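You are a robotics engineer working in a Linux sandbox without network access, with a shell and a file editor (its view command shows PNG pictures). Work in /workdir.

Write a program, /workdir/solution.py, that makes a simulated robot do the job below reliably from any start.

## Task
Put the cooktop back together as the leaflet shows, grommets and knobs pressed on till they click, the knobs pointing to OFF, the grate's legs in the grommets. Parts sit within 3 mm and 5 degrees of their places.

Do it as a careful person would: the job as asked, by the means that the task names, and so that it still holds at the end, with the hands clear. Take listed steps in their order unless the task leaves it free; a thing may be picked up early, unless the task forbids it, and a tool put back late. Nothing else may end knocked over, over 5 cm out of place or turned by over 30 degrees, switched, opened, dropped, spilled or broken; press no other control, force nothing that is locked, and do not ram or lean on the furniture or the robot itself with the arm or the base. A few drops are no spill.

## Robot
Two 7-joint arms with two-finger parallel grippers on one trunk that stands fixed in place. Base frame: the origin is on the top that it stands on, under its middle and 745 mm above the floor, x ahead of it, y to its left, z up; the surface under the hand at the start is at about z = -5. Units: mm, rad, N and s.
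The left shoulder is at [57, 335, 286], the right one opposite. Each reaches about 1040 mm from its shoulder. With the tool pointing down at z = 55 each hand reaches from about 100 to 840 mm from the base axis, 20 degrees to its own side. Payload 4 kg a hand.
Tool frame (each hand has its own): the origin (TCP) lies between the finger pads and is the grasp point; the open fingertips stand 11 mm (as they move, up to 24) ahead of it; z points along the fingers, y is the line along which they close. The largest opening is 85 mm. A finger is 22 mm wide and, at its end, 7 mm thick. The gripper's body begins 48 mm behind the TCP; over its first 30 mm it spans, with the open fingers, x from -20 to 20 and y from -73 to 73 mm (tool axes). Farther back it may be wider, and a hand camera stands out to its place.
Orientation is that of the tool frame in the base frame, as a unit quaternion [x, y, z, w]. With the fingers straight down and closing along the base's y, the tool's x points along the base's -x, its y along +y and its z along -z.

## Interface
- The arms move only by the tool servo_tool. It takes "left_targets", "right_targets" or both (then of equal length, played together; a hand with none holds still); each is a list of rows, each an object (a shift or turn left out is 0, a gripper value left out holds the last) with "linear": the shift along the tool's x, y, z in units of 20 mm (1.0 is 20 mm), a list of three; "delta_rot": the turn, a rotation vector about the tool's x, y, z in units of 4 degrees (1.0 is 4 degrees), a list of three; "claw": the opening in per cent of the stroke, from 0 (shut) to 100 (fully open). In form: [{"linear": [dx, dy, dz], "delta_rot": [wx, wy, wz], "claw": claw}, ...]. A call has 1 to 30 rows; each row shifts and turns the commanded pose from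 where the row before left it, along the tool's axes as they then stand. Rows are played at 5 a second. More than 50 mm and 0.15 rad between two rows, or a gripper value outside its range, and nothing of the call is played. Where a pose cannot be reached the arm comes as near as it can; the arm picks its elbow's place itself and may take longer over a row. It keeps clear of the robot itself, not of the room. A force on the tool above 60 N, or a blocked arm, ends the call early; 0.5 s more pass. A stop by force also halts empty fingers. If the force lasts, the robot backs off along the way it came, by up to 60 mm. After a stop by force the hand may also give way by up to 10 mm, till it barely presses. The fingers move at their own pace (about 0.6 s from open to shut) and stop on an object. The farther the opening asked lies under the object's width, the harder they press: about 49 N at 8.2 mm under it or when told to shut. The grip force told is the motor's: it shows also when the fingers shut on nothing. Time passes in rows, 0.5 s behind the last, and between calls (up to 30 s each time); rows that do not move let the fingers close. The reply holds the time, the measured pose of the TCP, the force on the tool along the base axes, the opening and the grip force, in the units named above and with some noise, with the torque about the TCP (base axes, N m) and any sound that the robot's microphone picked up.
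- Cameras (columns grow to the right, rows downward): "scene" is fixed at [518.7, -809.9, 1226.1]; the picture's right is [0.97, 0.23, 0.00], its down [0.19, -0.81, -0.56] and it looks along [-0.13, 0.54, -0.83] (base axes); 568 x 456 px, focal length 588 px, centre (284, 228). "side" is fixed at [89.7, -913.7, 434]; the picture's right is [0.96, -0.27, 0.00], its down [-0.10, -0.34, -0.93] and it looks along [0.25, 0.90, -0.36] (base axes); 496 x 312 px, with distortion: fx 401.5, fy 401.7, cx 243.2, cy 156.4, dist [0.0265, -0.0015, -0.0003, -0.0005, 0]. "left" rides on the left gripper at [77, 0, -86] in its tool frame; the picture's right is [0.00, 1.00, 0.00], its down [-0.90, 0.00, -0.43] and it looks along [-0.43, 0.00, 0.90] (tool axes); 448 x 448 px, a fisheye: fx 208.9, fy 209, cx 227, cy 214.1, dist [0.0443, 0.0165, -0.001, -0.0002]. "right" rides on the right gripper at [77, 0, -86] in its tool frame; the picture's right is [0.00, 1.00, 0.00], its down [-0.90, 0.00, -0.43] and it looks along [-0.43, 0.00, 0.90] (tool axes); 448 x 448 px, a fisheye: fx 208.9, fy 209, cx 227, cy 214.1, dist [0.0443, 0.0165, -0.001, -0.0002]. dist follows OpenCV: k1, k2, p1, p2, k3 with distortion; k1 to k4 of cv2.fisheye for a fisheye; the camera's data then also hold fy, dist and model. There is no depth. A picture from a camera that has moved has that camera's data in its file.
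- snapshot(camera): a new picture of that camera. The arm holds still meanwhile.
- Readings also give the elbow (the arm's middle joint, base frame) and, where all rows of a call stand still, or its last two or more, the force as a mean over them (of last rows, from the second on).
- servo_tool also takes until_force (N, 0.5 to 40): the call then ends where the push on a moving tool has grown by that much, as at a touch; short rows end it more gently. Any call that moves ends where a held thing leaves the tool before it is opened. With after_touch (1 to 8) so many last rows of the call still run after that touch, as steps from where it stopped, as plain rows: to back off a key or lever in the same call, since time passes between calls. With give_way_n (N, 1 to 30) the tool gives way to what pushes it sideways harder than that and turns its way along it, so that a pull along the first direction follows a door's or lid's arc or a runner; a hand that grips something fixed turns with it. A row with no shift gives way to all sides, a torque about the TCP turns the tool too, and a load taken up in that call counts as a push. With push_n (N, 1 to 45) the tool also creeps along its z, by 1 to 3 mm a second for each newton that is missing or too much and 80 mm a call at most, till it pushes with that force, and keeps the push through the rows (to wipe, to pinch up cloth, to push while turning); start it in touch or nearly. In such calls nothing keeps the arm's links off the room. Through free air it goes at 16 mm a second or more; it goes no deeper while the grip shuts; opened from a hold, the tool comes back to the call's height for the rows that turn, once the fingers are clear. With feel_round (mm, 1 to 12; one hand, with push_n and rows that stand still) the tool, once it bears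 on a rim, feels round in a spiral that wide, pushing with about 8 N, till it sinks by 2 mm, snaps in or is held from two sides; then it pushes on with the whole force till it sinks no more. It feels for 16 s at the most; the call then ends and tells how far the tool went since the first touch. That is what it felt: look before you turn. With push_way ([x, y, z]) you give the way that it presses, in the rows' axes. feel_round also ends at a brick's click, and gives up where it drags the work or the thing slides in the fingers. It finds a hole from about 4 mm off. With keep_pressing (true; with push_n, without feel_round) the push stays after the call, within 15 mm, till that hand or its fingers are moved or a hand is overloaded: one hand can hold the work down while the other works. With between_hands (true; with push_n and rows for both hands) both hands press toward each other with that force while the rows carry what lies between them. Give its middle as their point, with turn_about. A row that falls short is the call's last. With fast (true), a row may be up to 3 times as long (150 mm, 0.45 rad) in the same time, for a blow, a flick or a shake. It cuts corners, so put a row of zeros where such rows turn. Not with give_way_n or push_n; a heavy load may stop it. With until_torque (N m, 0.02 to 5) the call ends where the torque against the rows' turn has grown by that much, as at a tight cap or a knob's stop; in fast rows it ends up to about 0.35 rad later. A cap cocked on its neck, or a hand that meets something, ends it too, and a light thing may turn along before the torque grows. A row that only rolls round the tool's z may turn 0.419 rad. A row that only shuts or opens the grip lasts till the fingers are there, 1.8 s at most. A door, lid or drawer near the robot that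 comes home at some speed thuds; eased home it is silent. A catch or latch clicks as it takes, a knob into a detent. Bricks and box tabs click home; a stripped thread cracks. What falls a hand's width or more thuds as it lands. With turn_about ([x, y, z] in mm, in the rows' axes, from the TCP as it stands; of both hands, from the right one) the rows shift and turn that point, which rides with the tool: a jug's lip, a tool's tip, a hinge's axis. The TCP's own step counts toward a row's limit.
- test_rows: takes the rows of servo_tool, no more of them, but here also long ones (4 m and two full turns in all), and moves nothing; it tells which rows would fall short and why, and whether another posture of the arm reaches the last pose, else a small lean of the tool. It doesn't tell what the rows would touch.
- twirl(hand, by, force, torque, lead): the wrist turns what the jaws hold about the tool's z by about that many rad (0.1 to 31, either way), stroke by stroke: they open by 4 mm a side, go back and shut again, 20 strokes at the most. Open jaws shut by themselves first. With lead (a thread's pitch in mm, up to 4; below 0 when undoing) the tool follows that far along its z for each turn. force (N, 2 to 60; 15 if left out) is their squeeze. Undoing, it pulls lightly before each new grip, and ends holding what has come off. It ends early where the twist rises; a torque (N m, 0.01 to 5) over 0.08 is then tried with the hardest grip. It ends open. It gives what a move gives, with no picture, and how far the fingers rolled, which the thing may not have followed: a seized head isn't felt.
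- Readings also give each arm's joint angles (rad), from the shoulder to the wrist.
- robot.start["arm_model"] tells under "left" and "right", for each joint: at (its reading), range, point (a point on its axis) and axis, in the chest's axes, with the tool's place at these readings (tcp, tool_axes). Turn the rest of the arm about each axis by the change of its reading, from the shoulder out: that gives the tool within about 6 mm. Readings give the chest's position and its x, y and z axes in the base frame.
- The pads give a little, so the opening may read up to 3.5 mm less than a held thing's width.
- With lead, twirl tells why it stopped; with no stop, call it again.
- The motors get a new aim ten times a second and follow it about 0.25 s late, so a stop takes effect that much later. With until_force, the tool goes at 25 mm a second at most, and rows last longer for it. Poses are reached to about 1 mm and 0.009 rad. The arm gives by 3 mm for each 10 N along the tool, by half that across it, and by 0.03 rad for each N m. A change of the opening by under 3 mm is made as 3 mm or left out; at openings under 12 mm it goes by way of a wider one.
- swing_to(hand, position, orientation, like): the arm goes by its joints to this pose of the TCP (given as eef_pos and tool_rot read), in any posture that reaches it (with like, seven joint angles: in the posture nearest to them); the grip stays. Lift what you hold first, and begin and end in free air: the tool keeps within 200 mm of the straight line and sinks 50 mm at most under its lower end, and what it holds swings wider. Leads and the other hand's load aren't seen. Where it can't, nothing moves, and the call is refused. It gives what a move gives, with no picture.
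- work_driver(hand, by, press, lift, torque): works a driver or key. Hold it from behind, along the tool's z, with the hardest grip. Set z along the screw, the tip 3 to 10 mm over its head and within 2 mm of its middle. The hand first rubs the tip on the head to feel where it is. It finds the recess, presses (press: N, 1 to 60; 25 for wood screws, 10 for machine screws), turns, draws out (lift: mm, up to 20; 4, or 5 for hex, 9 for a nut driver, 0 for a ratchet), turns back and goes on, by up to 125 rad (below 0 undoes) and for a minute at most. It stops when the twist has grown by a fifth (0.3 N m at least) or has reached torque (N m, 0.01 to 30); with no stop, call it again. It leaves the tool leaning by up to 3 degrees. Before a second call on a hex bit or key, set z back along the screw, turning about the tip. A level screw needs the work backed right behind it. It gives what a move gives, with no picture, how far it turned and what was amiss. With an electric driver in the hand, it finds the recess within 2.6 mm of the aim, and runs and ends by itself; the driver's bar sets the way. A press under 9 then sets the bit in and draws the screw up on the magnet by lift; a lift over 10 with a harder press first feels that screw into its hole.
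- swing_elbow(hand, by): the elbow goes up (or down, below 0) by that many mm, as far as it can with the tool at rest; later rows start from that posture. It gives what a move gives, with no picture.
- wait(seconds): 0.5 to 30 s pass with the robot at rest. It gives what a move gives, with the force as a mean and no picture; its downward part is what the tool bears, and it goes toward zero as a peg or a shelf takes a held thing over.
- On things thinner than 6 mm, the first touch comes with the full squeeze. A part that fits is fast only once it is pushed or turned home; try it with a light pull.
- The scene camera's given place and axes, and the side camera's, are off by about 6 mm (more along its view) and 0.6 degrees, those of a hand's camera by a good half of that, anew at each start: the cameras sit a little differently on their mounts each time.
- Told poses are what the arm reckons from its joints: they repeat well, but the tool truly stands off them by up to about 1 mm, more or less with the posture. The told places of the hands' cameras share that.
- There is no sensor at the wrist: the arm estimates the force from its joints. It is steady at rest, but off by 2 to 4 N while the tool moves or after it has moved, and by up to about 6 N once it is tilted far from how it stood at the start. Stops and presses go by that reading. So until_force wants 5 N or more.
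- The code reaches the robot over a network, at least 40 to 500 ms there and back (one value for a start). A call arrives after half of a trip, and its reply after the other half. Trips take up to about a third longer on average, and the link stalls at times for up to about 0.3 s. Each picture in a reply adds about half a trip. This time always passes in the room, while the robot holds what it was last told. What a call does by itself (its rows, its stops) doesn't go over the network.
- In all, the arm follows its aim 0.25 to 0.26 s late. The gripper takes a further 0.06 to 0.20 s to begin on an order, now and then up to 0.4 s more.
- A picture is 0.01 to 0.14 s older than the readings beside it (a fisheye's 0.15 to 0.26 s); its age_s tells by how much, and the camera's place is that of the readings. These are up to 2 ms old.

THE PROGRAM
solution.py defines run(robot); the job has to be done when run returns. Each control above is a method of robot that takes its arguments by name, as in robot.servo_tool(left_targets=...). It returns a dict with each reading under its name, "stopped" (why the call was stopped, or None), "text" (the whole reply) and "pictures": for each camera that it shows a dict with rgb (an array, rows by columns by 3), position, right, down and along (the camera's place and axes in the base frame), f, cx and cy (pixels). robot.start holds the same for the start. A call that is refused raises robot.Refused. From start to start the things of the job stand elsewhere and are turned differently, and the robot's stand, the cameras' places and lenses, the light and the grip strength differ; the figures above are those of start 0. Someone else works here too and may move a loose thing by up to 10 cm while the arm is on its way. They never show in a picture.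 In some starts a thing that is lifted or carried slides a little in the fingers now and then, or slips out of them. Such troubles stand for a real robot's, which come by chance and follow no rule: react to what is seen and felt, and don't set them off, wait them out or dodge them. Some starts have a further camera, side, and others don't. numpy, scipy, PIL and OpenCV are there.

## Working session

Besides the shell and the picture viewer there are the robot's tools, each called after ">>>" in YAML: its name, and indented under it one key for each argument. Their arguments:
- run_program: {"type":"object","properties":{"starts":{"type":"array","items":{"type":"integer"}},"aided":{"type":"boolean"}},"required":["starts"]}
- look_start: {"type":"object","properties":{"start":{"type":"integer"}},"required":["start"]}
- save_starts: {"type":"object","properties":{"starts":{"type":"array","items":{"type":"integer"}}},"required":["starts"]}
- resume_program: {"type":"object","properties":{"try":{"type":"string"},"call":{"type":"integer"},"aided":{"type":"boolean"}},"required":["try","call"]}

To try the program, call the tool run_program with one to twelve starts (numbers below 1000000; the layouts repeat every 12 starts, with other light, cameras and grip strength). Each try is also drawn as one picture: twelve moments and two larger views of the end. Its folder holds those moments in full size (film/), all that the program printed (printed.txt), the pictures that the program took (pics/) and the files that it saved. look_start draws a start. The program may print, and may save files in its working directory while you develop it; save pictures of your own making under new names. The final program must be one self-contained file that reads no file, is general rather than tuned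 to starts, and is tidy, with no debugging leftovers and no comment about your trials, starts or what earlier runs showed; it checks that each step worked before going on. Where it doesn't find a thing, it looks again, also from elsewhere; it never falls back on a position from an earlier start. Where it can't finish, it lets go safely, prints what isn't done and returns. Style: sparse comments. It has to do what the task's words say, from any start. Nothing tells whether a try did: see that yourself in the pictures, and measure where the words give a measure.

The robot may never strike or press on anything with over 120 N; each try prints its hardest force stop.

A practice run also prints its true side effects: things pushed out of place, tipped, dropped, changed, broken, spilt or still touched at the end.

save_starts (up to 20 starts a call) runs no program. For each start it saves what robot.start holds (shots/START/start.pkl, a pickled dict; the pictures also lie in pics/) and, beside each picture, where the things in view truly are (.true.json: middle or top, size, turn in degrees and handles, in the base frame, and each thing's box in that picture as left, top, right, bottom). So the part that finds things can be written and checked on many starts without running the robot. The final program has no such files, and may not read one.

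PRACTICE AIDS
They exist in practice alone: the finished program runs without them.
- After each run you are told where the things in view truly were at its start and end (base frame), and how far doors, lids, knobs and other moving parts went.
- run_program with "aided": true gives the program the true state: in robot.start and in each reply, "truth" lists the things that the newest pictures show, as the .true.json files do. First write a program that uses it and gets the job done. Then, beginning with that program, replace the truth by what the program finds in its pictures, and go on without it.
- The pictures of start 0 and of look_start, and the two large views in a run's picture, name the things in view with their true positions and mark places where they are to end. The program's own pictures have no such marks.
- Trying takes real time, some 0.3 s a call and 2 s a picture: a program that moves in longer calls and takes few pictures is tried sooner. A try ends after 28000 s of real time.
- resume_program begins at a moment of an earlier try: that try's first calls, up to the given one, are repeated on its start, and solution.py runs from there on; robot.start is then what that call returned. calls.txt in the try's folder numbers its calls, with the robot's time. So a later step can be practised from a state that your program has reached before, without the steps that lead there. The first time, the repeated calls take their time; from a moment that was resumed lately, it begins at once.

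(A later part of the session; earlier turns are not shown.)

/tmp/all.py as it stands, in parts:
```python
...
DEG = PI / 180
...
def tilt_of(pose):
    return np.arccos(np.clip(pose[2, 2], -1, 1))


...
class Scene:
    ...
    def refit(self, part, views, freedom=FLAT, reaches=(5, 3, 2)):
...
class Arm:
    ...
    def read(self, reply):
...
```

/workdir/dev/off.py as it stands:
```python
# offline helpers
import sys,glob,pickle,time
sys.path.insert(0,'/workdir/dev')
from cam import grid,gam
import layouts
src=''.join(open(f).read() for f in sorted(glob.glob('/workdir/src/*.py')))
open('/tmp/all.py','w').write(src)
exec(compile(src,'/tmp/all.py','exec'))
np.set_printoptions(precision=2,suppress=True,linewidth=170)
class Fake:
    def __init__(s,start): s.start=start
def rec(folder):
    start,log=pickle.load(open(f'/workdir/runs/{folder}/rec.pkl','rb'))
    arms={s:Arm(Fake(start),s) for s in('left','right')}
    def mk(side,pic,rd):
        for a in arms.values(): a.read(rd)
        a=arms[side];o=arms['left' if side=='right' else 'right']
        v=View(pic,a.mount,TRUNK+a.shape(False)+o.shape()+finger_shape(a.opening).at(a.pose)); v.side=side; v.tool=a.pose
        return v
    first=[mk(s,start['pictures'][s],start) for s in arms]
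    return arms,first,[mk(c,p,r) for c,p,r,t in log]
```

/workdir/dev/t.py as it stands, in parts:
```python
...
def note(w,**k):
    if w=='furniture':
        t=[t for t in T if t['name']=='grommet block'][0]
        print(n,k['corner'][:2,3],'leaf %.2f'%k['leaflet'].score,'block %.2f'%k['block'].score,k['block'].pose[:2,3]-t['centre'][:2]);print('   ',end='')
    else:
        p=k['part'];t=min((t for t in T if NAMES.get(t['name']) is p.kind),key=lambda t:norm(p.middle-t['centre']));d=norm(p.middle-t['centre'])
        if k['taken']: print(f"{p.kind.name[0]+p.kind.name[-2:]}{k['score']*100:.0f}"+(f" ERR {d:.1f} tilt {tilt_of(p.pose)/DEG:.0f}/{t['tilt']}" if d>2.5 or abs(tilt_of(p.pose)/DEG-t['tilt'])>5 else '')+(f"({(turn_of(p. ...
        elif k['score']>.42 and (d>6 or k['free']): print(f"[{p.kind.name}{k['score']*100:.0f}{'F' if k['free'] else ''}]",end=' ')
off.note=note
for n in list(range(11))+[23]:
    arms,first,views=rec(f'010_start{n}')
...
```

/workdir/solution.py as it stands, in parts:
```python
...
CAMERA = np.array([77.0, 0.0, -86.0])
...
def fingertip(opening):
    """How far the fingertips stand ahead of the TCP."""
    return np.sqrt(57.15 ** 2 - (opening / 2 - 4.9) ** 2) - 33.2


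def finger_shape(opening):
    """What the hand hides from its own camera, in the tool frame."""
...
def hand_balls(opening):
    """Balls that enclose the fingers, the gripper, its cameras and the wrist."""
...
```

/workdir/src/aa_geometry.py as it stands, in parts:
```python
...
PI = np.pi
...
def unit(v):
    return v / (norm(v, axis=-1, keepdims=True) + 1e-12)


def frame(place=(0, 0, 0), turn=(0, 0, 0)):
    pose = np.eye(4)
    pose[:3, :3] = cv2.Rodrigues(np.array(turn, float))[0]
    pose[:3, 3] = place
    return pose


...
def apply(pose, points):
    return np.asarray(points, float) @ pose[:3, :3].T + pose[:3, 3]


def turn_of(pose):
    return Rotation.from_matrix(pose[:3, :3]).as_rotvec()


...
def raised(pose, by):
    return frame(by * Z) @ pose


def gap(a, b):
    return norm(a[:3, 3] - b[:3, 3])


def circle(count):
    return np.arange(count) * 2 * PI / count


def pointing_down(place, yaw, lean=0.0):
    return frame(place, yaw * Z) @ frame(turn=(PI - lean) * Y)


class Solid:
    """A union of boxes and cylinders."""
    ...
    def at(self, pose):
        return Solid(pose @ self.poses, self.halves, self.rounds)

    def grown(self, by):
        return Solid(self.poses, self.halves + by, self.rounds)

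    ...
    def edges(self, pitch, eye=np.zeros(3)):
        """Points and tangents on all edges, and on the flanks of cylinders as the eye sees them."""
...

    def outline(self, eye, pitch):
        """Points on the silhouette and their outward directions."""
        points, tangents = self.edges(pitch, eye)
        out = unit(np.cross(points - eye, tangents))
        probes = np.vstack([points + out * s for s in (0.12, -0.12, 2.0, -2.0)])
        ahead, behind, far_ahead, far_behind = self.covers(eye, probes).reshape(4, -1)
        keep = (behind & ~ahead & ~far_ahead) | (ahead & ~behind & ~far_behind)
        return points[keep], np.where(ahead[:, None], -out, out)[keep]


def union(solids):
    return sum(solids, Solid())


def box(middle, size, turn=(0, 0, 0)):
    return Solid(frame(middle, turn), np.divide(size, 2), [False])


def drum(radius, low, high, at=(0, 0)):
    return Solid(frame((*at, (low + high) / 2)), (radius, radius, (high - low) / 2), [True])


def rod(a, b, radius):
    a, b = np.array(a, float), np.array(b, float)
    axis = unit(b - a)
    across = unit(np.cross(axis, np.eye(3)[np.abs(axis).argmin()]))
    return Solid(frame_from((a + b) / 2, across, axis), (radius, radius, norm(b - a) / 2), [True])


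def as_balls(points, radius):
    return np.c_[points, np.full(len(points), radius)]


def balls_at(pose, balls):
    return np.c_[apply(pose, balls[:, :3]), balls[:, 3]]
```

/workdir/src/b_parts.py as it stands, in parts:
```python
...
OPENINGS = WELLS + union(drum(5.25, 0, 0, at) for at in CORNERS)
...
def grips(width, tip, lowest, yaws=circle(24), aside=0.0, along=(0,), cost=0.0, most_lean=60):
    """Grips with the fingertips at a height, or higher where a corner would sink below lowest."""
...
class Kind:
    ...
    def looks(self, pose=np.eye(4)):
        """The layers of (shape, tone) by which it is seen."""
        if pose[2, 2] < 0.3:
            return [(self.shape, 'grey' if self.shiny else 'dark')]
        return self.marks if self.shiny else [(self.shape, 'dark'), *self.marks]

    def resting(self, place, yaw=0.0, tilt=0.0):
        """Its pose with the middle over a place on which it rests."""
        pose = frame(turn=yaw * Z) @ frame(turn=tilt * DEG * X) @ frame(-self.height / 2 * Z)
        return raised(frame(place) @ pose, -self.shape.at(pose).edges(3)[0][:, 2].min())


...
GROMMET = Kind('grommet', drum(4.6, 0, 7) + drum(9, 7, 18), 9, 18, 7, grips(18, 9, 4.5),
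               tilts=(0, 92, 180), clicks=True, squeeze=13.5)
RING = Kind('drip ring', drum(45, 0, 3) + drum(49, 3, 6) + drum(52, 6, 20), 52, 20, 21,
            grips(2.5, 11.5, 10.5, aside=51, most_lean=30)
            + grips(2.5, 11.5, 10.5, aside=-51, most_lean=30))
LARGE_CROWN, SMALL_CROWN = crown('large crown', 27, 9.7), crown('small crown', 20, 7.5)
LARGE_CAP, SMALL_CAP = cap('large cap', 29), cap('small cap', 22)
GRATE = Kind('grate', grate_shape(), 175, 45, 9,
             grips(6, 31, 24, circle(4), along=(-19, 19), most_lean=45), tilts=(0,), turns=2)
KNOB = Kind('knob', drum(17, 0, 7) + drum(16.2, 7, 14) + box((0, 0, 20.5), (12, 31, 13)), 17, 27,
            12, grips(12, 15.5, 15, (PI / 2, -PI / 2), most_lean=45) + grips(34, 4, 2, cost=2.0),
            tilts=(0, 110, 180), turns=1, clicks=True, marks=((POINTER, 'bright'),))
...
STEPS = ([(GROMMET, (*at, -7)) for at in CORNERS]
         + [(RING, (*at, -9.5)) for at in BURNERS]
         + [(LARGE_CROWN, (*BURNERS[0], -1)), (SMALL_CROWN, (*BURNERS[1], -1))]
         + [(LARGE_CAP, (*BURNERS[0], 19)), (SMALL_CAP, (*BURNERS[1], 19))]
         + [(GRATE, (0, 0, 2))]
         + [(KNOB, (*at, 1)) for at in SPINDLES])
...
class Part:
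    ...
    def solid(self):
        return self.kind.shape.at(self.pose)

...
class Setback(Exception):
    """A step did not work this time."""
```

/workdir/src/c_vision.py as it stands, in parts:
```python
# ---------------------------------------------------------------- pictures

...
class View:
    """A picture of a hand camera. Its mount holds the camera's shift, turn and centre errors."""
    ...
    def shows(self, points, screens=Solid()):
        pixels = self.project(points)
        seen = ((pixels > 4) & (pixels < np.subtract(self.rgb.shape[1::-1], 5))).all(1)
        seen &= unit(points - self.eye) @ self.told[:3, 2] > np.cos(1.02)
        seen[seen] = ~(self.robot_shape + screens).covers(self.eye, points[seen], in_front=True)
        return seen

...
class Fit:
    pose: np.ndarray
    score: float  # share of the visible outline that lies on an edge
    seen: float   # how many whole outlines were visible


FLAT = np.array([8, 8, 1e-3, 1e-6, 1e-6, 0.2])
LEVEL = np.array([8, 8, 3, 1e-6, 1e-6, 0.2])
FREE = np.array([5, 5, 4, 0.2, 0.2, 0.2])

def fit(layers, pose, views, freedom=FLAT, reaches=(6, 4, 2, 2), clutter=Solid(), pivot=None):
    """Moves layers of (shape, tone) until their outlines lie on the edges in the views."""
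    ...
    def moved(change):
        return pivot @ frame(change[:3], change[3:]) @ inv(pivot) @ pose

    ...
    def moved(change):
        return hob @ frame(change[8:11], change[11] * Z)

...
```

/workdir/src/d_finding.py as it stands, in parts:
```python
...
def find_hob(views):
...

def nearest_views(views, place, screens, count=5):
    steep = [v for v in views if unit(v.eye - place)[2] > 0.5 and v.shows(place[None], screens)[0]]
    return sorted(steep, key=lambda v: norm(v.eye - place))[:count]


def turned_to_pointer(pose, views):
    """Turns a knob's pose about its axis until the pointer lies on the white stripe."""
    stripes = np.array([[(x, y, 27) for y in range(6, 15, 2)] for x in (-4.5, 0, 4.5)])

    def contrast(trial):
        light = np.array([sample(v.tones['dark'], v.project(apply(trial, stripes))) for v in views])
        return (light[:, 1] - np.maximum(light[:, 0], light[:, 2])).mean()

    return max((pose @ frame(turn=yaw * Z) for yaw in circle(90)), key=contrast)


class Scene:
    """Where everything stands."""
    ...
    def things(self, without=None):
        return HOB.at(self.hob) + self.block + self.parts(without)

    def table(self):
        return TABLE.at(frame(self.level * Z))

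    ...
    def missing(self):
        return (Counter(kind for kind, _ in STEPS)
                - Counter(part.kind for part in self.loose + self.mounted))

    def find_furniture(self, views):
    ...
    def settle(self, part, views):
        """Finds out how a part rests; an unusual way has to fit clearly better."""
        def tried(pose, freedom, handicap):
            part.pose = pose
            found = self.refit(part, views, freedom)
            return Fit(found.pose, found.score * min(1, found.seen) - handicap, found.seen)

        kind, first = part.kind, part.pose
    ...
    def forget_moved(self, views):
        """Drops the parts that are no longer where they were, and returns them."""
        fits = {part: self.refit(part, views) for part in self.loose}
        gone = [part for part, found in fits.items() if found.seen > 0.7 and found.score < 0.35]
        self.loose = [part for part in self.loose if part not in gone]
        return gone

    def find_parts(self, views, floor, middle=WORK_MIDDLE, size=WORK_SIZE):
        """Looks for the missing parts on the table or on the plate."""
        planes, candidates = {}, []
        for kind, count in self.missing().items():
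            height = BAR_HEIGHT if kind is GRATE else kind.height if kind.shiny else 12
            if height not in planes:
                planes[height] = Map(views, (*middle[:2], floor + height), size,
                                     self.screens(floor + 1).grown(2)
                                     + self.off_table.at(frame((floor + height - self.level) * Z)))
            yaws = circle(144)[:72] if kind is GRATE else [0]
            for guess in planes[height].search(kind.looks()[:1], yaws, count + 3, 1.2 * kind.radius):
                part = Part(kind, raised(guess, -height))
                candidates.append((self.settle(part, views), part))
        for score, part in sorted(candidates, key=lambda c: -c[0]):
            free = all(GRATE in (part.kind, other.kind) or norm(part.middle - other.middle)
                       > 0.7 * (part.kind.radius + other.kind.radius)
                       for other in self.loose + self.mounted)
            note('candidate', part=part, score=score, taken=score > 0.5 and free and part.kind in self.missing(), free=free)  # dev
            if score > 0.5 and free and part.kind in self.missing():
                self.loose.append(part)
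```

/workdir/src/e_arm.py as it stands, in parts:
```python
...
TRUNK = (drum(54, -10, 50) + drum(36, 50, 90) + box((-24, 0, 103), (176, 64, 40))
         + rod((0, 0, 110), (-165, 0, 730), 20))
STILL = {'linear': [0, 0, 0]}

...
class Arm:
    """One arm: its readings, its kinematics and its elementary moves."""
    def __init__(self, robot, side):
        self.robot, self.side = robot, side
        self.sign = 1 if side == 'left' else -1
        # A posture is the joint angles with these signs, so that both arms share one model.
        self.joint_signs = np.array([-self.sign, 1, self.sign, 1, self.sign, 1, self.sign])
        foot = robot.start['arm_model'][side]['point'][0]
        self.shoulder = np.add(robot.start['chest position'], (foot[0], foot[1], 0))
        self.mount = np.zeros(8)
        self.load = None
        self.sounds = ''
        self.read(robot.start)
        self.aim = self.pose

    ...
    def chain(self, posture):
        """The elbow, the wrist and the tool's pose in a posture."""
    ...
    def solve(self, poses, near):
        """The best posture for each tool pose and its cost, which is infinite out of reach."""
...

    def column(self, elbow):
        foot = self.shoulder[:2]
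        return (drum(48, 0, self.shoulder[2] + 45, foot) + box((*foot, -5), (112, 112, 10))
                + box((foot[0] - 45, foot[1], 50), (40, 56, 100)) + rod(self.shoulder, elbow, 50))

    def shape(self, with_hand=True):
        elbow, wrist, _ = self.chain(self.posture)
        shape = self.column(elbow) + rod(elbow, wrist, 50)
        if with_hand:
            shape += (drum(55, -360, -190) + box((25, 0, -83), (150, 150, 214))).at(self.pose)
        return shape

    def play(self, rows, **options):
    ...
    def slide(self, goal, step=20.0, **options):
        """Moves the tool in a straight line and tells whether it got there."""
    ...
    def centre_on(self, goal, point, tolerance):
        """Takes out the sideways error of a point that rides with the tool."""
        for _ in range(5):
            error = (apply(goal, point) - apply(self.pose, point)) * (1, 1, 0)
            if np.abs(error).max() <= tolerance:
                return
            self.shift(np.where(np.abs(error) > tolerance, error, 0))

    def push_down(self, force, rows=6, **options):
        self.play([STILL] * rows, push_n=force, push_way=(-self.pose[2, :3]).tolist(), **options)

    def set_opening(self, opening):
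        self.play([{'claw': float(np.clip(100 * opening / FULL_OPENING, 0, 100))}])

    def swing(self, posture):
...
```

```bash
cd /workdir/dev && python - <<'E'
s=open('t.py').read()
s=s.replace('''        elif k['score']>.42''','''        if k['score']>.5 and d>6: print('\\n      ',p.kind.name,round(k['score'],2),p.middle,p.middle-t['centre'],round(tilt_of(p.pose)/DEG),sc.refit(p,V,reaches=()).seen,min(T,key=lambda t:norm(p.middle-t['centre']))['name'])
        elif k['score']>1.42''').replace("list(range(11))+[23]","(3,4,7,23)")
open('t2.py','w').write(s)
E
python t2.py
```

```text
3 [ 745. -385.] leaf 0.52 block 0.83 [ 0.39 -0.15]
   get94 lap93 get92 get88 get88 gte88 sap87 dng85 lwn84 kob81(1) dng81 kob79 ERR 14.1 tilt 0/0(1) 
       knob 0.79 [179.92 198.26  19.65] [ 7.92  1.26 11.65] 0 5.0 gas knob
swn78 
       small crown 0.63 [205.04 115.55  77.74] [-412.96  153.55   70.74] 0 1.9733333333333334 large burner crown

       small cap 0.6 [149.56 192.87 -36.54] [-204.44  231.87  -37.54] 29 2.255266757865937 gas knob

       grommet 0.6 [119.2  744.54   3.74] [-43.8  303.54   0.74] 92 0.44776119402985076 pan grate
[] 21
4 [ 695. -475.] leaf 0.63 block 0.84 [0.11 0.09]
   get96 get94 lap91 gte91 get89 get89 swn87 kob84(2) sap84 kob84(-2) lwn83 dng82 
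       small cap 0.82 [169.05  66.18  70.12] [-110.95  171.18   65.12] 0 3.7397754611066563 large burner cap
dng68 
       small cap 0.62 [ 97.35 190.58 -46.04] [-182.65  295.58  -51.04] 36 3.3139534883720927 gas knob

       grommet 0.61 [124.13 176.78   6.14] [-270.87 -175.22   -0.86] 0 1.192051467051467 gas knob
[] 23
7 [ 680. -485.] leaf 0.56 block 0.85 [0.02 0.24]
   get97 get95 lap94 get93 sap92 gte91 kob88(-0) swn86 kob86(2) get84 lwn80 
       small cap 0.79 [111.81 139.49  69.45] [-402.19  287.49   64.45] 0 3.2090648929980974 gas knob
dng77 dng75 
       small cap 0.72 [126.48 102.21 -53.87] [-387.52  250.21  -58.87] 22 4.054664528201016 gas knob

       small crown 0.57 [ 75.06 134.79  44.44] [-319.94  214.79   33.44] 162 0.5389408099688473 large burner cap

       grommet 0.55 [177.18 116.93   6.84] [-316.82  -98.07   -0.16] 92 1.5567616463138851 gas knob

       knob 0.52 [ 82.41 131.91  45.63] [-80.59  18.91  34.63] 118 1.9749019607843135 large burner cap
[] 22
23 [ 795. -525.] leaf 0.46 block 0.81 [-0.04  0.08]
   get96 get96 get92 gte91 sap91 lap90 kob87 ERR 13.8 tilt 0/0(1) 
       knob 0.87 [138.26  41.7   16.98] [ 8.26  1.7  10.98] 0 5.0 gas knob
swn87 kob84(4) lwn79 dng78 dng71 
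       small cap 0.7 [216.9  -39.49  65.7 ] [-383.1   200.51   65.7 ] 0 2.293296853625171 large burner cap

       small cap 0.69 [ 84.92  33.73 -58.46] [-515.08  273.73  -58.46] 26 2.6948676824378506 gas knob

       small cap 0.69 [ 81.86 106.29 -58.67] [-518.14  346.29  -58.67] 0 2.874145006839945 gas knob
get64 
       grommet 0.59 [116.85  93.53   2.33] [  56.85 -106.47    0.33] 0 1.9611528822055138 gas knob

       large cap 0.54 [   9.45  114.   -143.02] [-165.55  188.   -143.02] 25 3.029116465863454 grate grommet

       grommet 0.51 [140.57  49.86   2.33] [  80.57 -150.14    0.33] 0 1.3035714285714286 gas knob
[] 22
```

```bash
cd /workdir && python - <<'E'
s=open('src/d_finding.py').read()
i=s.index('def nearest_views');j=s.index('def turned_to_pointer')
s=s[:i]+'''def nearest_views(views, place, screens, count=5):
    """The nearest views that show a place from different directions."""
    chosen = []
    for view in sorted(views, key=lambda v: norm(v.eye - place)):
        way = unit(view.eye - place)
        if (way[2] > 0.5 and len(chosen) < count
                and all(norm(way - unit(other.eye - place)) > 0.1 for other in chosen)
                and view.shows(place[None], screens)[0]):
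            chosen.append(view)
    return chosen


'''+s[j:]
s=s.replace('''            return Fit(found.pose, found.score * min(1, found.seen) - handicap, found.seen)
''','''            supported = -3.5 < kind.shape.at(found.pose).lowest() - floor < 16
            return Fit(found.pose, found.trust * supported - handicap, found.seen)
''')
s=s.replace('''                       for other in self.loose + self.mounted)
''','''                       for other in self.loose + self.mounted)
            free = free and self.refit(part, views).trust > 0.5
''')
open('src/d_finding.py','w').write(s)
s=open('src/c_vision.py').read()
s=s.replace('''    seen: float   # how many whole outlines were visible
''','''    seen: float   # how many whole outlines were visible

    @property
    def trust(self):
        return self.score * min(1, self.seen)
''')
open('src/c_vision.py','w').write(s)
s=open('src/aa_geometry.py').read()
s=s.replace('''    def outline(self''','''    def lowest(self):
        return self.edges(3)[0][:, 2].min()

    def outline(self''')
open('src/aa_geometry.py','w').write(s)
s=open('src/b_parts.py').read()
s=s.replace("-self.shape.at(pose).edges(3)[0][:, 2].min())","-self.shape.at(pose).lowest())")
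open('src/b_parts.py','w').write(s)
s=open('src/e_arm.py').read()
s=s.replace('''    def column(self, elbow):
        foot = self.shoulder[:2]
        return (drum(48, 0, self.shoulder[2] + 45, foot) + box((*foot, -5), (112, 112, 10))
                + box((foot[0] - 45, foot[1], 50), (40, 56, 100)) + rod(self.shoulder, elbow, 50))

    def shape(self, with_hand=True):
        elbow, wrist, _ = self.chain(self.posture)
        shape = self.column(elbow) + rod(elbow, wrist, 50)
        if with_hand:
            shape += (drum(55, -360, -190) + box((25, 0, -83), (150, 150, 214))).at(self.pose)
        return shape
''','''    def column(self):
        foot = self.shoulder[:2]
        return (drum(48, 0, self.shoulder[2] + 45, foot) + box((*foot, -5), (112, 112, 10))
                + box((foot[0] - 45, foot[1], 50), (40, 56, 100)))

    def shape(self, posture, hand=WHOLE_HAND):
        elbow, wrist, tool = self.chain(posture)
        return self.column() + rod(self.shoulder, elbow, 50) + rod(elbow, wrist, 50) + hand.at(tool)
''')
s=s.replace("STILL = {","WHOLE_HAND = drum(55, -360, -190) + box((25, 0, -83), (150, 150, 214))\nSTILL = {")
s=s.replace("        self.load = None\n","        self.rest = np.array([0.5 * self.sign, -0.15, 0, 1.25, 0, 1.85, 0])\n")
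open('src/e_arm.py','w').write(s)
E
cat > src/f_mover.py <<'E'
# ---------------------------------------------------------------- moving about

PATH_MARGIN = 18.0
NO_LOAD = np.zeros((0, 4))


def crowding(clearance, wanted):
    """The cost of coming that close to something."""
    return np.inf if clearance < 0.3 else 2.5 * np.exp(-3 * clearance / wanted)


class Mover:
    """Moves one arm at a time through the scene, while the other one rests out of the way."""

    def __init__(self, robot):
        self.robot = robot
        self.arms = [Arm(robot, 'right'), Arm(robot, 'left')]
        self.scene = None
        self.failed = []

    def other(self, arm):
        return self.arms[arm is self.arms[0]]

    def rests(self, arm):
        return np.abs(arm.posture - arm.rest)[:6].max() < 0.2

    def view(self, arm, picture):
        other = self.other(arm)
        return View(picture, arm.mount, TRUNK + other.shape(other.posture)
                    + arm.shape(arm.posture, Solid()) + finger_shape(arm.opening).at(arm.pose))

    def look(self, arm):
        arm.read(self.robot.wait(seconds=0.5))
        return self.view(arm, self.robot.snapshot(camera=arm.side)['pictures'][arm.side])

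    def surroundings(self, arm, other_posture=None):
        other = self.other(arm)
        return (self.scene.furniture + TRUNK + arm.column()
                + other.shape(other.rest if other_posture is None else other_posture))

    def reach(self, arm, poses):
        """Postures and costs for tool poses; those near a pose that failed cost more."""
        postures, costs = arm.solve(poses, arm.posture)
        for failed_arm, posture in self.failed:
            if failed_arm is arm:
                costs += 1.5 * np.exp(-((postures - posture) ** 2).sum(1) / 0.3)
        return postures, costs

    def waypoints(self, arm, goal):
        nodes = [arm.posture, goal]
        base = max(arm.pose[2, 3], arm.chain(goal)[2][2, 3])
        for between in np.linspace(arm.posture, goal, 5):
            pose = arm.chain(between)[2]
            upright = pointing_down(pose[:3, 3], np.arctan2(-pose[0, 1], pose[1, 1]))
            poses = [frame((pull * (330 - pose[0, 3]), 0, height - pose[2, 3])) @ start
                     for start, pull in ((pose, 0), (pose, 0.4), (upright, 0.8))
                     for height in {base, *(max(base, h) for h in (115, 150, 200, 270, 350))}]
            postures, costs = arm.solve(poses, between)
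            nodes += list(postures[np.isfinite(costs)])
        return nodes

    def route(self, arm, goal, load):
        """A short way between postures, as a list of postures."""
        def clearance(posture):
            elbow, wrist, tool = arm.chain(posture)
            balls = np.vstack([balls_at(tool, hand), as_balls(np.linspace(elbow, wrist, 6), 48)])
            return obstacles.clearance(balls, 60), tool

        def is_free(a, b):
            length, share = np.abs(b - a) @ (800, 800, 500, 600, 350, 350, sweep) + 1, 0.0
            while share < 1:
                room, tool = clearance(a + share * (b - a))
                if room < min(PATH_MARGIN, *(c - 2 + 0.1 * gap(tool, t) for c, t in ends)):
                    return False
                share += max(room, 8) / length
            return True

        hand = np.vstack([hand_balls(arm.opening), load])
        sweep = norm(hand[:, :2], axis=1).max() + 30
        obstacles = (self.surroundings(arm, self.other(arm).posture)
                     + self.scene.things() + self.scene.table())
        nodes = self.waypoints(arm, goal)
        places = [arm.chain(node)[2][:3, 3] for node in nodes]
        ends = [clearance(node) for node in nodes[:2]]
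        queue, reached = [(0.0, 0.0, (0,))], set()
        while queue:
            _, cost, way = heapq.heappop(queue)
            last = way[-1]
            if last in reached or (last and not is_free(nodes[way[-2]], nodes[last])):
                continue
            if last == 1:
                return [nodes[i] for i in way]
            reached.add(last)
            for i in set(range(len(nodes))) - reached:
                step, left = (np.abs(nodes[i] - nodes[k]).max() + norm(places[i] - places[k]) / 150
                              + abs(places[i][2] - places[k][2]) / 100 for k in (last, 1))
                heapq.heappush(queue, (cost + step + left + 0.2, cost + step + 0.2, way + (i,)))
        raise Setback(f'the {arm.side} arm found no free way')

    def travel(self, arm, goal, load=NO_LOAD):
        try:
            way = self.route(arm, goal, load)
            for a, b in zip(way, way[1:]):
                for posture in np.linspace(a, b, 2 + int(np.abs(b - a)[:6].max() / 0.9))[1:]:
                    if not arm.swing(posture):
                        raise Setback(f'the {arm.side} arm stopped on its way: {arm.stopped}')
        except Setback:
            self.failed.append((arm, goal))
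            raise

    def park(self, arm):
        if not self.rests(arm):
            self.travel(arm, np.r_[arm.rest[:6], np.clip(arm.posture[6], -2.8, 2.8)])

    def go(self, arm, pose, load=NO_LOAD):
        self.park(self.other(arm))
        postures, costs = self.reach(arm, pose)
        if not np.isfinite(costs[0]):
            raise Setback(f'a pose is out of reach of the {arm.side} arm')
        self.travel(arm, postures[0], load)

    def look_from(self, arm, eye, target, yaws=circle(24)):
        """A list with one view of the target, which is empty if the camera cannot get there."""
        obstacles = self.surroundings(arm) + self.scene.things()
        for lift in (0, 70, 140):
            place = np.add(eye, lift * Z)
            poses = np.array([pointing_down(place, yaw, lean * DEG) @ frame(-CAMERA)
                              for yaw in yaws for lean in (-24, -12, 0, 12, 24)])
            sight = unit(target - place) @ poses[:, :3, :3]
            costs = self.reach(arm, poses)[1] + sight[:, :2] ** 2 @ (8, 1)
            costs += [crowding(obstacles.clearance(balls_at(pose, hand_balls(arm.opening)), 60)
                               - PATH_MARGIN, 20) for pose in poses]
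            if np.isfinite(costs.min()):
                try:
                    self.go(arm, poses[costs.argmin()])
                    return [self.look(arm)]
                except Setback as setback:
                    print(f'Looking from elsewhere: {setback}')
        return []


E
cat > src/g_job.py <<'E'
# ---------------------------------------------------------------- the job

ATTEMPTS = 8
HIGH_LOOK, LOW_LOOK, HOVER = 85.0, 24.0, 24.0


@dataclass
class Transfer:
    arm: Arm
    part: Part
    grip: Grip
    opening: float
    goal: np.ndarray  # the part's pose at the end
    cost: float


def load_balls(kind, held):
    return as_balls(kind.shape.at(held).edges(12)[0], 1)


class Job(Mover):

    def __init__(self, robot):
        super().__init__(robot)
        self.hand = None

    # Looking around

    def survey(self, arm, shift=0.0):
        views, middle = [], self.scene.hob[1, 3]
        spots = [(450, 160), (450, 390), (450, 620), (190, 620), (190, 390), (190, 130)]
        for x, aside in spots:
            if aside < 500 or arm.sign > 0:
                spot = np.array([x + shift, middle + arm.sign * aside + shift, 0])
                views += self.look_from(arm, spot + 420 * Z, spot)
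        return views

    def calibrate(self, arm, views):
        hob = self.scene.hob[:3, 3]
        for i, yaw in enumerate(circle(4) + 0.4):
            eye = hob + frame(turn=yaw * Z)[:3, :3] @ (70 * (-1) ** i, 0, 210 + 40 * (i % 2))
            views += self.look_from(arm, eye, hob, yaw + np.linspace(-0.6, 0.6, 7))
        return calibrate([view for view in views if view.mount is arm.mount
                          and norm((view.eye - hob)[:2]) < 330], self.scene.hob)

    def explore(self):
        views = [self.view(arm, self.robot.start['pictures'][arm.side]) for arm in self.arms]
        hob = find_hob(views)
        for arm in self.arms:
            arm.shift(max(0, 335 - arm.pose[2, 3]) * Z, 30)
            views.append(self.look(arm))
        hob = find_hob(views) if hob is None else hob
        if hob is None:
            raise Setback('no cooktop stands within reach')
        self.scene = scene = Scene(hob)
        for arm in self.arms[::-1]:
            views += self.survey(arm)
        scene.hob = fit([(OPENINGS, 'dark')], hob, views, LEVEL).pose
        scene.find_furniture(views)
        first, second = (self.calibrate(arm, views) for arm in self.arms)
        scene.hob = frame((second[:3, 3] - first[:3, 3]) / 2) @ first
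        scene.find_furniture(views)
        scene.find_parts(views, scene.level)
        note('explored', job=self)  # dev

    def look_around(self, place, height=230.0, spread=90.0):
        """Views of a place from three sides."""
        views, start = [], np.random.uniform(0, 2 * PI)
        for arm in sorted(self.arms, key=lambda a: abs(place[1] - a.shoulder[1]) + 400 * self.rests(a)):
            for angle in circle(3) + start:
                eye = place + (spread * np.cos(angle), spread * np.sin(angle), height)
                eye[0] = np.clip(eye[0], 140, 600)
                views += self.look_from(arm, eye, place)
            if len(views) > 1:
                break
        return views

    def search(self, places):
        """Looks for the missing parts: first near these places, then everywhere."""
        scene = self.scene
        for place in places:
            if scene.missing():
                place = np.r_[place[:2], scene.level]
                views = self.look_around(place, 270)
                scene.forget_moved(views)
                scene.find_parts(views, scene.level, place, (600, 600))
        for shift in (-40, 30):
            if scene.missing():
                views = [view for arm in sorted(self.arms, key=self.rests)
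                         for view in self.survey(arm, shift)]
                scene.forget_moved(views)
                scene.find_parts(views, scene.level)

    # Planning

    def plan(self, arm, part, goals):
        """The best way for an arm to bring a part to one of these poses, if there is any."""
        def crowded(pose, opening, groups):
            balls = balls_at(pose, hand_balls(opening))
            balls = np.vstack([balls + (0, 0, lift, 0) for lift in (0, 20, 45, HIGH_LOOK)])
            return sum(crowding(solid.clearance(balls, 2 * wanted), wanted) for solid, wanted in groups)

        def reachable(poses):
            return np.maximum(*(self.reach(arm, raised(poses, lift))[1] for lift in (0, HIGH_LOOK)))

        def placing(pose, width):
            key = (width, *np.round(pose[:3].ravel(), 2))
            if key not in known:
                known[key] = sum(crowded(pose, width + more, at_goal) for more in (0, 9)) / 2
            return known[key]

        scene, kind, known, best = self.scene, part.kind, {}, None
        fixed = [(self.surroundings(arm), 20), (scene.table(), 1)]
        at_part, at_goal = (fixed + [(scene.things(part), wanted)] for wanted in (5, 1))
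        taking = reachable(part.pose @ [grip.pose for grip in kind.grips])
        taking += [grip.cost + 0.4 * self.rests(arm) for grip in kind.grips]
        for i in np.argsort(taking):
            grip = kind.grips[i]
            if taking[i] >= (best.cost if best else np.inf):
                break
            cost, opening = min((taking[i] + extra + crowded(part.pose @ grip.pose, opening, at_part),
                                 opening) for opening, extra
                                in ((grip.width + 16, 0), (grip.width + 7, 0.5)))
            if cost >= (best.cost if best else np.inf):
                continue
            costs = cost + reachable(goals @ grip.pose)
            for k in np.argsort(costs):
                if costs[k] >= (best.cost if best else np.inf):
                    break
                total = costs[k] + placing(goals[k] @ grip.pose, grip.width)
                if total < (best.cost if best else np.inf):
                    best = Transfer(arm, part, grip, opening, goals[k], total)
        return best

    def best_transfer(self, parts, goals):
        plans = [self.plan(arm, part, goals) for part in parts for arm in self.arms]
        best = min(filter(None, plans), key=lambda plan: plan.cost, default=None)
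        if not best:
            raise Setback('the hands cannot get at it')
        note('plan', plan=best)  # dev
        return best

    # Taking

    def confirm(self, part, views):
        """Updates a part's place from fresh views; searches anew if anything has been moved."""
        gone = self.scene.forget_moved(views)
        if gone:
            self.search([other.middle for other in gone])
            raise Setback(f'a {gone[0].kind.name} had been moved')
        found = self.scene.refit(part, views)
        note('confirm', part=part, found=found)  # dev
        if found.score < 0.6:
            if self.scene.settle(part, self.look_around(part.middle)) < 0.5:
                self.scene.loose.remove(part)
            raise Setback('it did not lie as expected')
        part.pose = found.pose

    def take(self, plan):
        """Picks up the part and returns its pose in the tool frame."""
        arm, part, grip = plan.arm, plan.part, plan.grip
        arm.set_opening(plan.opening)
        self.go(arm, raised(part.pose @ grip.pose, HIGH_LOOK))
        self.confirm(part, [self.look(arm)])
        arm.slide(raised(part.pose @ grip.pose, LOW_LOOK), 12)
        self.confirm(part, [self.look(arm)])
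        goal = part.pose @ grip.pose
        arm.slide(raised(goal, LOW_LOOK))
        arm.centre_on(goal, fingertip(grip.width) * Z, 0.6)
        arm.shift((goal[2, 3] - arm.aim[2, 3]) * Z, 3, until_force=10)
        if gap(arm.pose, goal) > 2.5:
            self.failed.append((arm, arm.posture))
            raise Setback('the hand did not get down to it')
        error = (goal[:3, 3] - arm.pose[:3, 3]) @ goal[:3, :3]
        held = frame(error * (1, 0, 1)) @ inv(grip.pose)
        arm.set_opening(part.kind.squeeze)
        note('gripped', arm=arm, part=part, held=held)  # dev
        if not self.holds(arm, plan):
            raise Setback('the fingers did not close on it')
        self.scene.loose.remove(part)
        arm.shift(10 * Z, 4)
        arm.shift(50 * Z, 10)
        return self.check_hold(plan, held, self.look(arm))

    def holds(self, arm, plan):
        width = plan.grip.width
        return max(width - 5, plan.part.kind.squeeze + 0.5) < arm.opening < width + 3 or (
            plan.part.kind.squeeze and arm.grip_force > 2.5)

    def check_hold(self, plan, held, view):
        arm, kind = plan.arm, plan.part.kind
        if not self.holds(arm, plan):
            raise Setback('it slipped out of the fingers')
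        pivot = arm.pose @ frame((fingertip(plan.grip.width) - 4) * Z)
        freedom = np.array([2, 1, 1, 0.03, 0.05, 0.03] if kind.radius > 40 else [2, 0.1, 0.1, 1e-6, 1e-6, 1e-6])
        found = fit(kind.looks(), arm.pose @ held, [view], freedom, (5, 3, 2, 2), pivot=pivot)
        note('held', arm=arm, part=plan.part, held=held, found=found)  # dev
        return inv(arm.pose) @ found.pose if kind.radius > 40 and found.score > 0.6 else held

    # Mounting

    def locate_hob(self, view, seat, clutter):
        scene = self.scene
        grommets = union(part.solid for part in scene.mounted if part.kind is GROMMET)
        clutter += union(part.solid for part in scene.mounted if part.kind is not GROMMET)
        found = fit([(OPENINGS + grommets.at(inv(scene.hob)), 'dark')], scene.hob, [view],
                    np.array([2, 2, 0.2, 1e-6, 1e-6, 0.002]), (4, 3, 2, 2), clutter.grown(1.5), seat)
        note('hob', found=found, scene=scene, seat=seat)  # dev
        if found.score > 0.5:
            for part in scene.mounted:
                part.pose = found.pose @ inv(scene.hob) @ part.pose
            scene.hob = found.pose

    def insert(self, plan, held):
        arm, part, scene = plan.arm, plan.part, self.scene
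        kind, seat = part.kind, inv(scene.hob) @ plan.goal

        def height():
            return (arm.pose @ held)[2, 3] - (scene.hob @ seat)[2, 3]

        self.go(arm, raised(plan.goal @ inv(held), kind.entry + HOVER), load_balls(kind, held))
        view = self.look(arm)
        held = self.check_hold(plan, held, view)
        self.locate_hob(view, plan.goal, kind.shape.at(arm.pose @ held))
        goal = scene.hob @ seat @ inv(held)
        arm.slide(raised(goal, kind.entry + 4), 8)
        arm.centre_on(goal, held[:3, 3], 0.35)
        arm.sounds = ''
        arm.shift(-(height() + 3) * Z, 1.5, until_force=7)
        note('touch', arm=arm, part=part, held=held, height=height())  # dev
        if height() > 3 and kind is not KNOB:
            arm.push_down(12, feel_round=4)
            note('felt', arm=arm, part=part, held=held, height=height())  # dev
        if kind is KNOB:
            arm.push_down(45, rows=10)
            note('pushed', arm=arm, part=part, held=held, height=height())  # dev
        arm.set_opening(plan.grip.width + 9)
        arm.shift(HOVER * Z, 6)
        part.pose = scene.hob @ seat
        scene.mounted.append(part)
        if kind.clicks and 'snap' not in arm.sounds:
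            self.press(arm, part)
        arm.shift(40 * Z, 12)
        found = scene.refit(part, [self.look(arm)])
        note('mounted', arm=arm, part=part, found=found)  # dev

    def press(self, arm, part):
        top = apply(part.pose, (part.kind.height + fingertip(0)) * Z)
        poses = np.array([pointing_down(top, yaw) for yaw in circle(24)])
        obstacles = self.surroundings(arm)
        costs = self.reach(arm, poses)[1]
        costs += [crowding(obstacles.clearance(balls_at(pose, hand_balls(0))), 20) for pose in poses]
        goal = raised(poses[costs.argmin()], part.kind.entry + 10)
        arm.set_opening(0)
        self.go(arm, goal)
        arm.shift(-(part.kind.entry + 13) * Z, 1.5, until_force=7)
        for force in (25, 45):
            if 'snap' not in arm.sounds:
                arm.push_down(force, rows=10)
                note('pressed', arm=arm, part=part, height=arm.pose[2, 3] - top[2])  # dev
        arm.shift(HOVER * Z, 6)

    def mount(self, kind, place):
        scene = self.scene
        if not any(part.kind is kind for part in scene.loose):
            self.search([])
        goals = np.array([scene.hob @ frame(place, yaw * Z) for yaw in circle(kind.turns)])
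        plan = self.best_transfer([part for part in scene.loose if part.kind is kind], goals)
        try:
            self.insert(plan, self.take(plan))
        except Setback:
            if plan.arm.pose[2, 3] < 150:
                plan.arm.set_opening(plan.opening)
                plan.arm.shift(40 * Z, 10)
            self.search([plan.arm.pose[:3, 3]])
            raise


def run(robot):
    job = Job(robot)
    job.explore()
    for kind, place in STEPS:
        for _ in range(4):
            try:
                job.mount(kind, place)
                break
            except Setback as setback:
                print(f'Trying the {kind.name} again: {setback}')
    for arm in job.arms:
        job.park(arm)
E
cat > dev/rec.py <<'E'


# ---- development only
import sys, time, pickle, traceback
_NAMES={'grate grommet':GROMMET,'drip ring':RING,'large burner crown':LARGE_CROWN,'small burner crown':SMALL_CROWN,'large burner cap':LARGE_CAP,'small burner cap':SMALL_CAP,'gas knob':KNOB,'pan grate':GRATE}
_S={'truth':[],'clock':0,'n':0,'lines':[],'job':None}
np.set_printoptions(precision=1,suppress=True,linewidth=200)
_print=print
def print(*a):
    _log('!!',*a); _S.setdefault('said',[]).append(' '.join(map(str,a)))
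def _log(*a): _S['lines'].append(f"{_S['n']:4d} {_S['clock']:5.0f} "+' '.join(map(str,a)))
def _err(kind,pose,axes=np.eye(3)):
    m=apply(pose,kind.height/2*Z); T=[t for t in _S['truth'] or [] if _NAMES.get(t['name']) is kind]
    if not T: return ''
    t=min(T,key=lambda t:norm(m-t['centre']))
    s=f"true{(t['centre']-m)@axes} tilt {t['tilt']}/{tilt_of(pose)/DEG:.0f}"
    if kind.turns<3: s+=f" yaw {(t['yaw']-np.arctan2(pose[1,0],pose[0,0])/DEG+180/kind.turns)%(360/kind.turns)-180/kind.turns:.1f}"
    return s
def note(w,**k):
    o=[w];a=k.get('arm');p=k.get('part');f=k.get('found')
    if w=='candidate':
        if k['score']<.45: return
        o+=[p.kind.name,p.middle,'tilt %.0f'%(tilt_of(p.pose)/DEG),'%.2f'%k['score'],'TAKEN' if k['taken'] else '']
    elif w=='furniture': o+=[k['corner'][:2,3]]+[(x.pose[:2,3],'%.2f'%x.score) for x in(k['leaflet'],k['block']) if x]
    elif w=='explored': _S['job']=j=k['job']; o+=[a.mount*[1,1,1,573,573,573,1,1] for a in j.arms]+[apply(j.scene.hob,(0,-25,-45)),[x.name for x in j.scene.missing()]]
    elif w=='plan':
        q=k['plan'];yl=lambda P:'yaw %.0f lean %.0f'%(np.arctan2(-P[0,1],P[1,1])/DEG,np.arcsin(P[2,0])/DEG)
        o=['=====',q.part.kind.name,q.part.middle,q.arm.side,yl(q.part.pose@q.grip.pose),'->',yl(q.goal@q.grip.pose),'open',q.opening,'cost %.1f'%q.cost]
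    elif w=='hob': d=f.pose@inv(k['scene'].hob); o+=['%.2f/%.2f'%(f.score,f.seen),np.round(apply(d,k['seat'][:3,3])-k['seat'][:3,3],2).tolist(),'%.2f'%(turn_of(d)[2]/DEG)]
    else:
        if a: o+=[f'w {a.opening} g {a.grip_force} F{a.force}',a.sounds,str(a.stopped or '')[:30]]
        if 'height' in k: o+=['h %.1f'%k['height']]
        P=a.pose@k['held'] if 'held' in k else p.pose if p else None; ax=a.pose[:3,:3] if 'held' in k else np.eye(3)
        if f: o+=['fit %.2f/%.2f'%(f.score,f.seen),(apply(f.pose,p.kind.height/2*Z)-apply(P,p.kind.height/2*Z))@ax,turn_of(f.pose@inv(P))@ax/DEG]
        if p: o+=[_err(p.kind,f.pose if w=='confirm' else P,ax)]
        o+=[f'{x}={v}' for x,v in k.items() if x not in('arm','part','found','held','height')]
    _log(*o)
_run = run
def run(robot):
    class Rec:
        def __init__(s): s.start=robot.start; s.Refused=robot.Refused; s.last=robot.start; s.log=[]
        def __getattr__(s,n):
            def f(**k):
                _S['n']+=1
                r=getattr(robot,n)(**k)
                if r.get('truth'): _S['truth']=r['truth']
                if n=='snapshot': s.log.append((k['camera'],r['pictures'][k['camera']],{**{a:b for a,b in s.last.items() if a not in('pictures','truth')},'n':_S['n']},r.get('truth')))
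                elif 'clock' in r:
                    s.last=r; _S['clock']=r['clock']
                    if r.get('heard') or (r.get('stopped') and 'until_force' not in k): _log('  >>',n,r.get('heard'),r.get('stopped'))
                return r
            return f
    r=Rec(); t0=time.time()
    try: _run(r)
    finally:
        pickle.dump((robot.start,r.log),open('rec.pkl','wb')); open('log.txt','w').write('\n'.join(_S['lines'])+'\n')
        _print('; '.join(x[:90] for x in _S.get('said',[]))[-500:], 'cpu %.0f real %.0f'%(time.process_time(),time.time()-t0))
E
cat > build.sh <<'E'
#!/bin/sh
# build.sh [final]
cd /workdir
if [ "$1" = final ]; then cat src/*.py | grep -v '  # dev$' > solution.py; else cat src/*.py $2 dev/rec.py > solution.py; fi
python -m py_compile solution.py && wc -l solution.py
E
chmod +x build.sh; ./build.sh; cd dev; python t.py 2>&1 | cut -c1-200
```

```text
1356 solution.py
Traceback (most recent call last):
  File "/workdir/dev/t.py", line 15, in <module>
    arms,first,views=rec(f'010_start{n}')
                     ~~~^^^^^^^^^^^^^^^^^
  File "/workdir/dev/off.py", line 20, in rec
    first=[mk(s,start['pictures'][s],start) for s in arms]
           ~~^^^^^^^^^^^^^^^^^^^^^^^^^^^^^^
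  File "/workdir/dev/off.py", line 18, in mk
    v=View(pic,a.mount,TRUNK+a.shape(False)+o.shape()+finger_shape(a.opening).at(a.pose)); v.side=side; v.tool=a.pose
                             ~~~~~~~^^^^^^^
  File "/tmp/all.py", line 819, in shape
    elbow, wrist, tool = self.chain(posture)
                         ~~~~~~~~~~^^^^^^^^^
  File "/tmp/all.py", line 782, in chain
    for i, (length, angle) in enumerate(zip(lengths, posture)):
                                        ~~~^^^^^^^^^^^^^^^^^^
TypeError: 'bool' object is not iterable
```

```bash
cd /workdir/dev && sed -i 's/a.shape(False)+o.shape()/a.shape(a.posture,Solid())+o.shape(o.posture)/; s/v.tool=a.pose/v.tool=a.pose; v.n=rd.get("n",0); v.opening=a.opening/' off.py && python - <<'E'
s=open('off.py').read()
s=s.replace("return arms,first,[mk(c,p,r) for c,p,r,t in log]","""views=[mk(c,p,r) for c,p,r,t in log]
    for v,l in zip(views,log): v.truth=l[3]
    return arms,first,views
def note(*a,**k): pass
NAMES={'grate grommet':GROMMET,'drip ring':RING,'large burner crown':LARGE_CROWN,'small burner crown':SMALL_CROWN,'large burner cap':LARGE_CAP,'small burner cap':SMALL_CAP,'gas knob':KNOB,'pan grate':GRATE}""")
open('off.py','w').write(s)
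E
cp t.py survey_test.py; python t.py 2>&1 | cut -c1-200 | grep -v leaf
```

```text
   get95 get92 lap92 get91 gte91 sap90 swn89 lwn88 kob82(0) get81 dng80 kob79(1) dng75 [small cap44] [grommet44] [] 23
   get97 get94 get94 gte93 swn89 sap87 lap87 get87 lwn86 kob84(-2) kob75(0) dng72 dng68 [grommet44] [] 23
   get96 get96 get96 get95 gte93 sap89 lap89 swn89 lwn83 dng83 kob83(0) kob81(-2) dng78 [small cap50] [] 25
   get94 sap93 get93 get93 lap93 get92 gte88 dng85 lwn83 kob81(1) dng81 kob79(1) swn78 [grommet60] [small cap44] [] 22
   get96 lap95 get94 get93 get93 sap91 gte91 swn88 kob85(1) kob84(-0) lwn83 dng82 dng80 [grommet44] [] 25
   get96 get95 get95 gte92 swn91 lap90 sap87 get85 lwn85 kob83(0) kob79(2) dng70 dng68 [] 24
   get98 get97 get97 get97 lap93 gte92 sap90 swn86 kob85(-1) dng84 dng83 kob82(0) lwn82 [grommet42] [] 24
   get97 get96 get96 sap92 lap91 gte91 swn86 kob86(1) kob82(-1) get81 lwn80 dng77 dng73 [small crown43] [] 25
   get97 get95 get94 lap93 swn92 gte92 sap90 get88 lwn87 kob84(0) kob81(-1) dng79 dng68 [] 23
   get97 get96 gte94 get94 lap91 sap91 swn88 get87 kob83(-0) kob78(0) lwn73 dng73 dng73 [small cap43] [] 24
   get94 get94 sap93 get92 get92 gte91 swn90 lap90 kob84(1) dng84 dng79 kob76(-0) lwn72 [grommet43] [] 25
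   get95 get95 get94 gte91 sap91 lap91 swn89 kob82(0) kob81(1) dng78 lwn76 get72 dng72 [large cap47] [grommet45] [] 24
```

>>> run_program:
  starts: [12]
  aided: true

```text
start 12: the program ran to its end; ended at 817 s after 452 calls; force stops 0; side effects: none; picture: runs/012_start12/film.png
truly, at the start (base frame, mm): cooktop middle [307.0, 27.0, 20.0], turned -86.0 degrees; drip ring middle [237.0, -352.0, 1.0], turned 156.0 degrees; large burner crown middle [67.0, -76.0, 4.0], turned -172.0 degrees; large burner cap middle [381.0, -230.0, -2.0], turned -146.0 degrees; drip ring middle [406.0, -376.0, 1.0], turned -52.0 degrees; small burner crown middle [122.0, -221.0, 4.0], turned -73.0 degrees; small burner cap middle [624.0, -294.0, -2.0], turned 116.0 degrees; pan grate middle [379.0, 490.0, 13.0], turned -78.0 degrees; gas knob middle [223.0, 297.0, 4.0], turned 19.0 degrees; gas knob middle [133.0, 247.0, 4.0], turned 17.0 degrees; grate grommet middle [139.0, 135.0, 0.0], turned 159.0 degrees; grate grommet middle [136.0, 347.0, 0.0], turned 87.0 degrees; grate grommet middle [443.0, 232.0, 0.0], turned -64.0 degrees; grate grommet middle [541.0, 250.0, 0.0], turned 63.0 degrees; leaflet middle [609.0, -22.0, 124.0], turned -87.0 degrees; grommet block middle [397.0, 271.0, -3.0], turned -86.0 degrees
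truly, at the end (base frame, mm): cooktop middle [307.0, 27.0, 20.0], turned -86.0 degrees; drip ring middle [339.0, -55.0, 37.0], turned 171.0 degrees; large burner crown middle [67.0, -76.0, 4.0], turned -172.0 degrees; large burner cap middle [329.0, 113.0, 54.0], turned -120.0 degrees; drip ring middle [326.0, 113.0, 37.0], turned 38.0 degrees; small burner crown middle [338.0, -56.0, 48.0], turned -52.0 degrees; small burner cap middle [338.0, -56.0, 62.0], turned -56.0 degrees; pan grate middle [332.0, 29.0, 61.0], turned -87.0 degrees; gas knob middle [214.0, 107.0, 50.0], turned -86.0 degrees; gas knob middle [225.0, -63.0, 50.0], turned -87.0 degrees; grate grommet middle [250.0, 179.0, 38.0], turned 117.0 degrees; grate grommet middle [136.0, 347.0, 0.0], turned 87.0 degrees; grate grommet middle [414.0, -121.0, 38.0], turned -86.0 degrees; grate grommet middle [395.0, 188.0, 38.0], turned 59.0 degrees
 the grommet again: the hands cannot get at it; Trying the grommet again: the hands cannot get at it; Trying the drip ring again: it did not lie as expected; Trying the drip ring again: it did not lie as expected; Trying the drip ring again: it did not lie as expected; Trying the large crown again: the hands cannot get at it; Trying the large crown again: the hands cannot get at it; Trying the large crown again: the hands cannot get at it; Trying the large crown again: the hands cannot get at it cpu 48 real 658
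```

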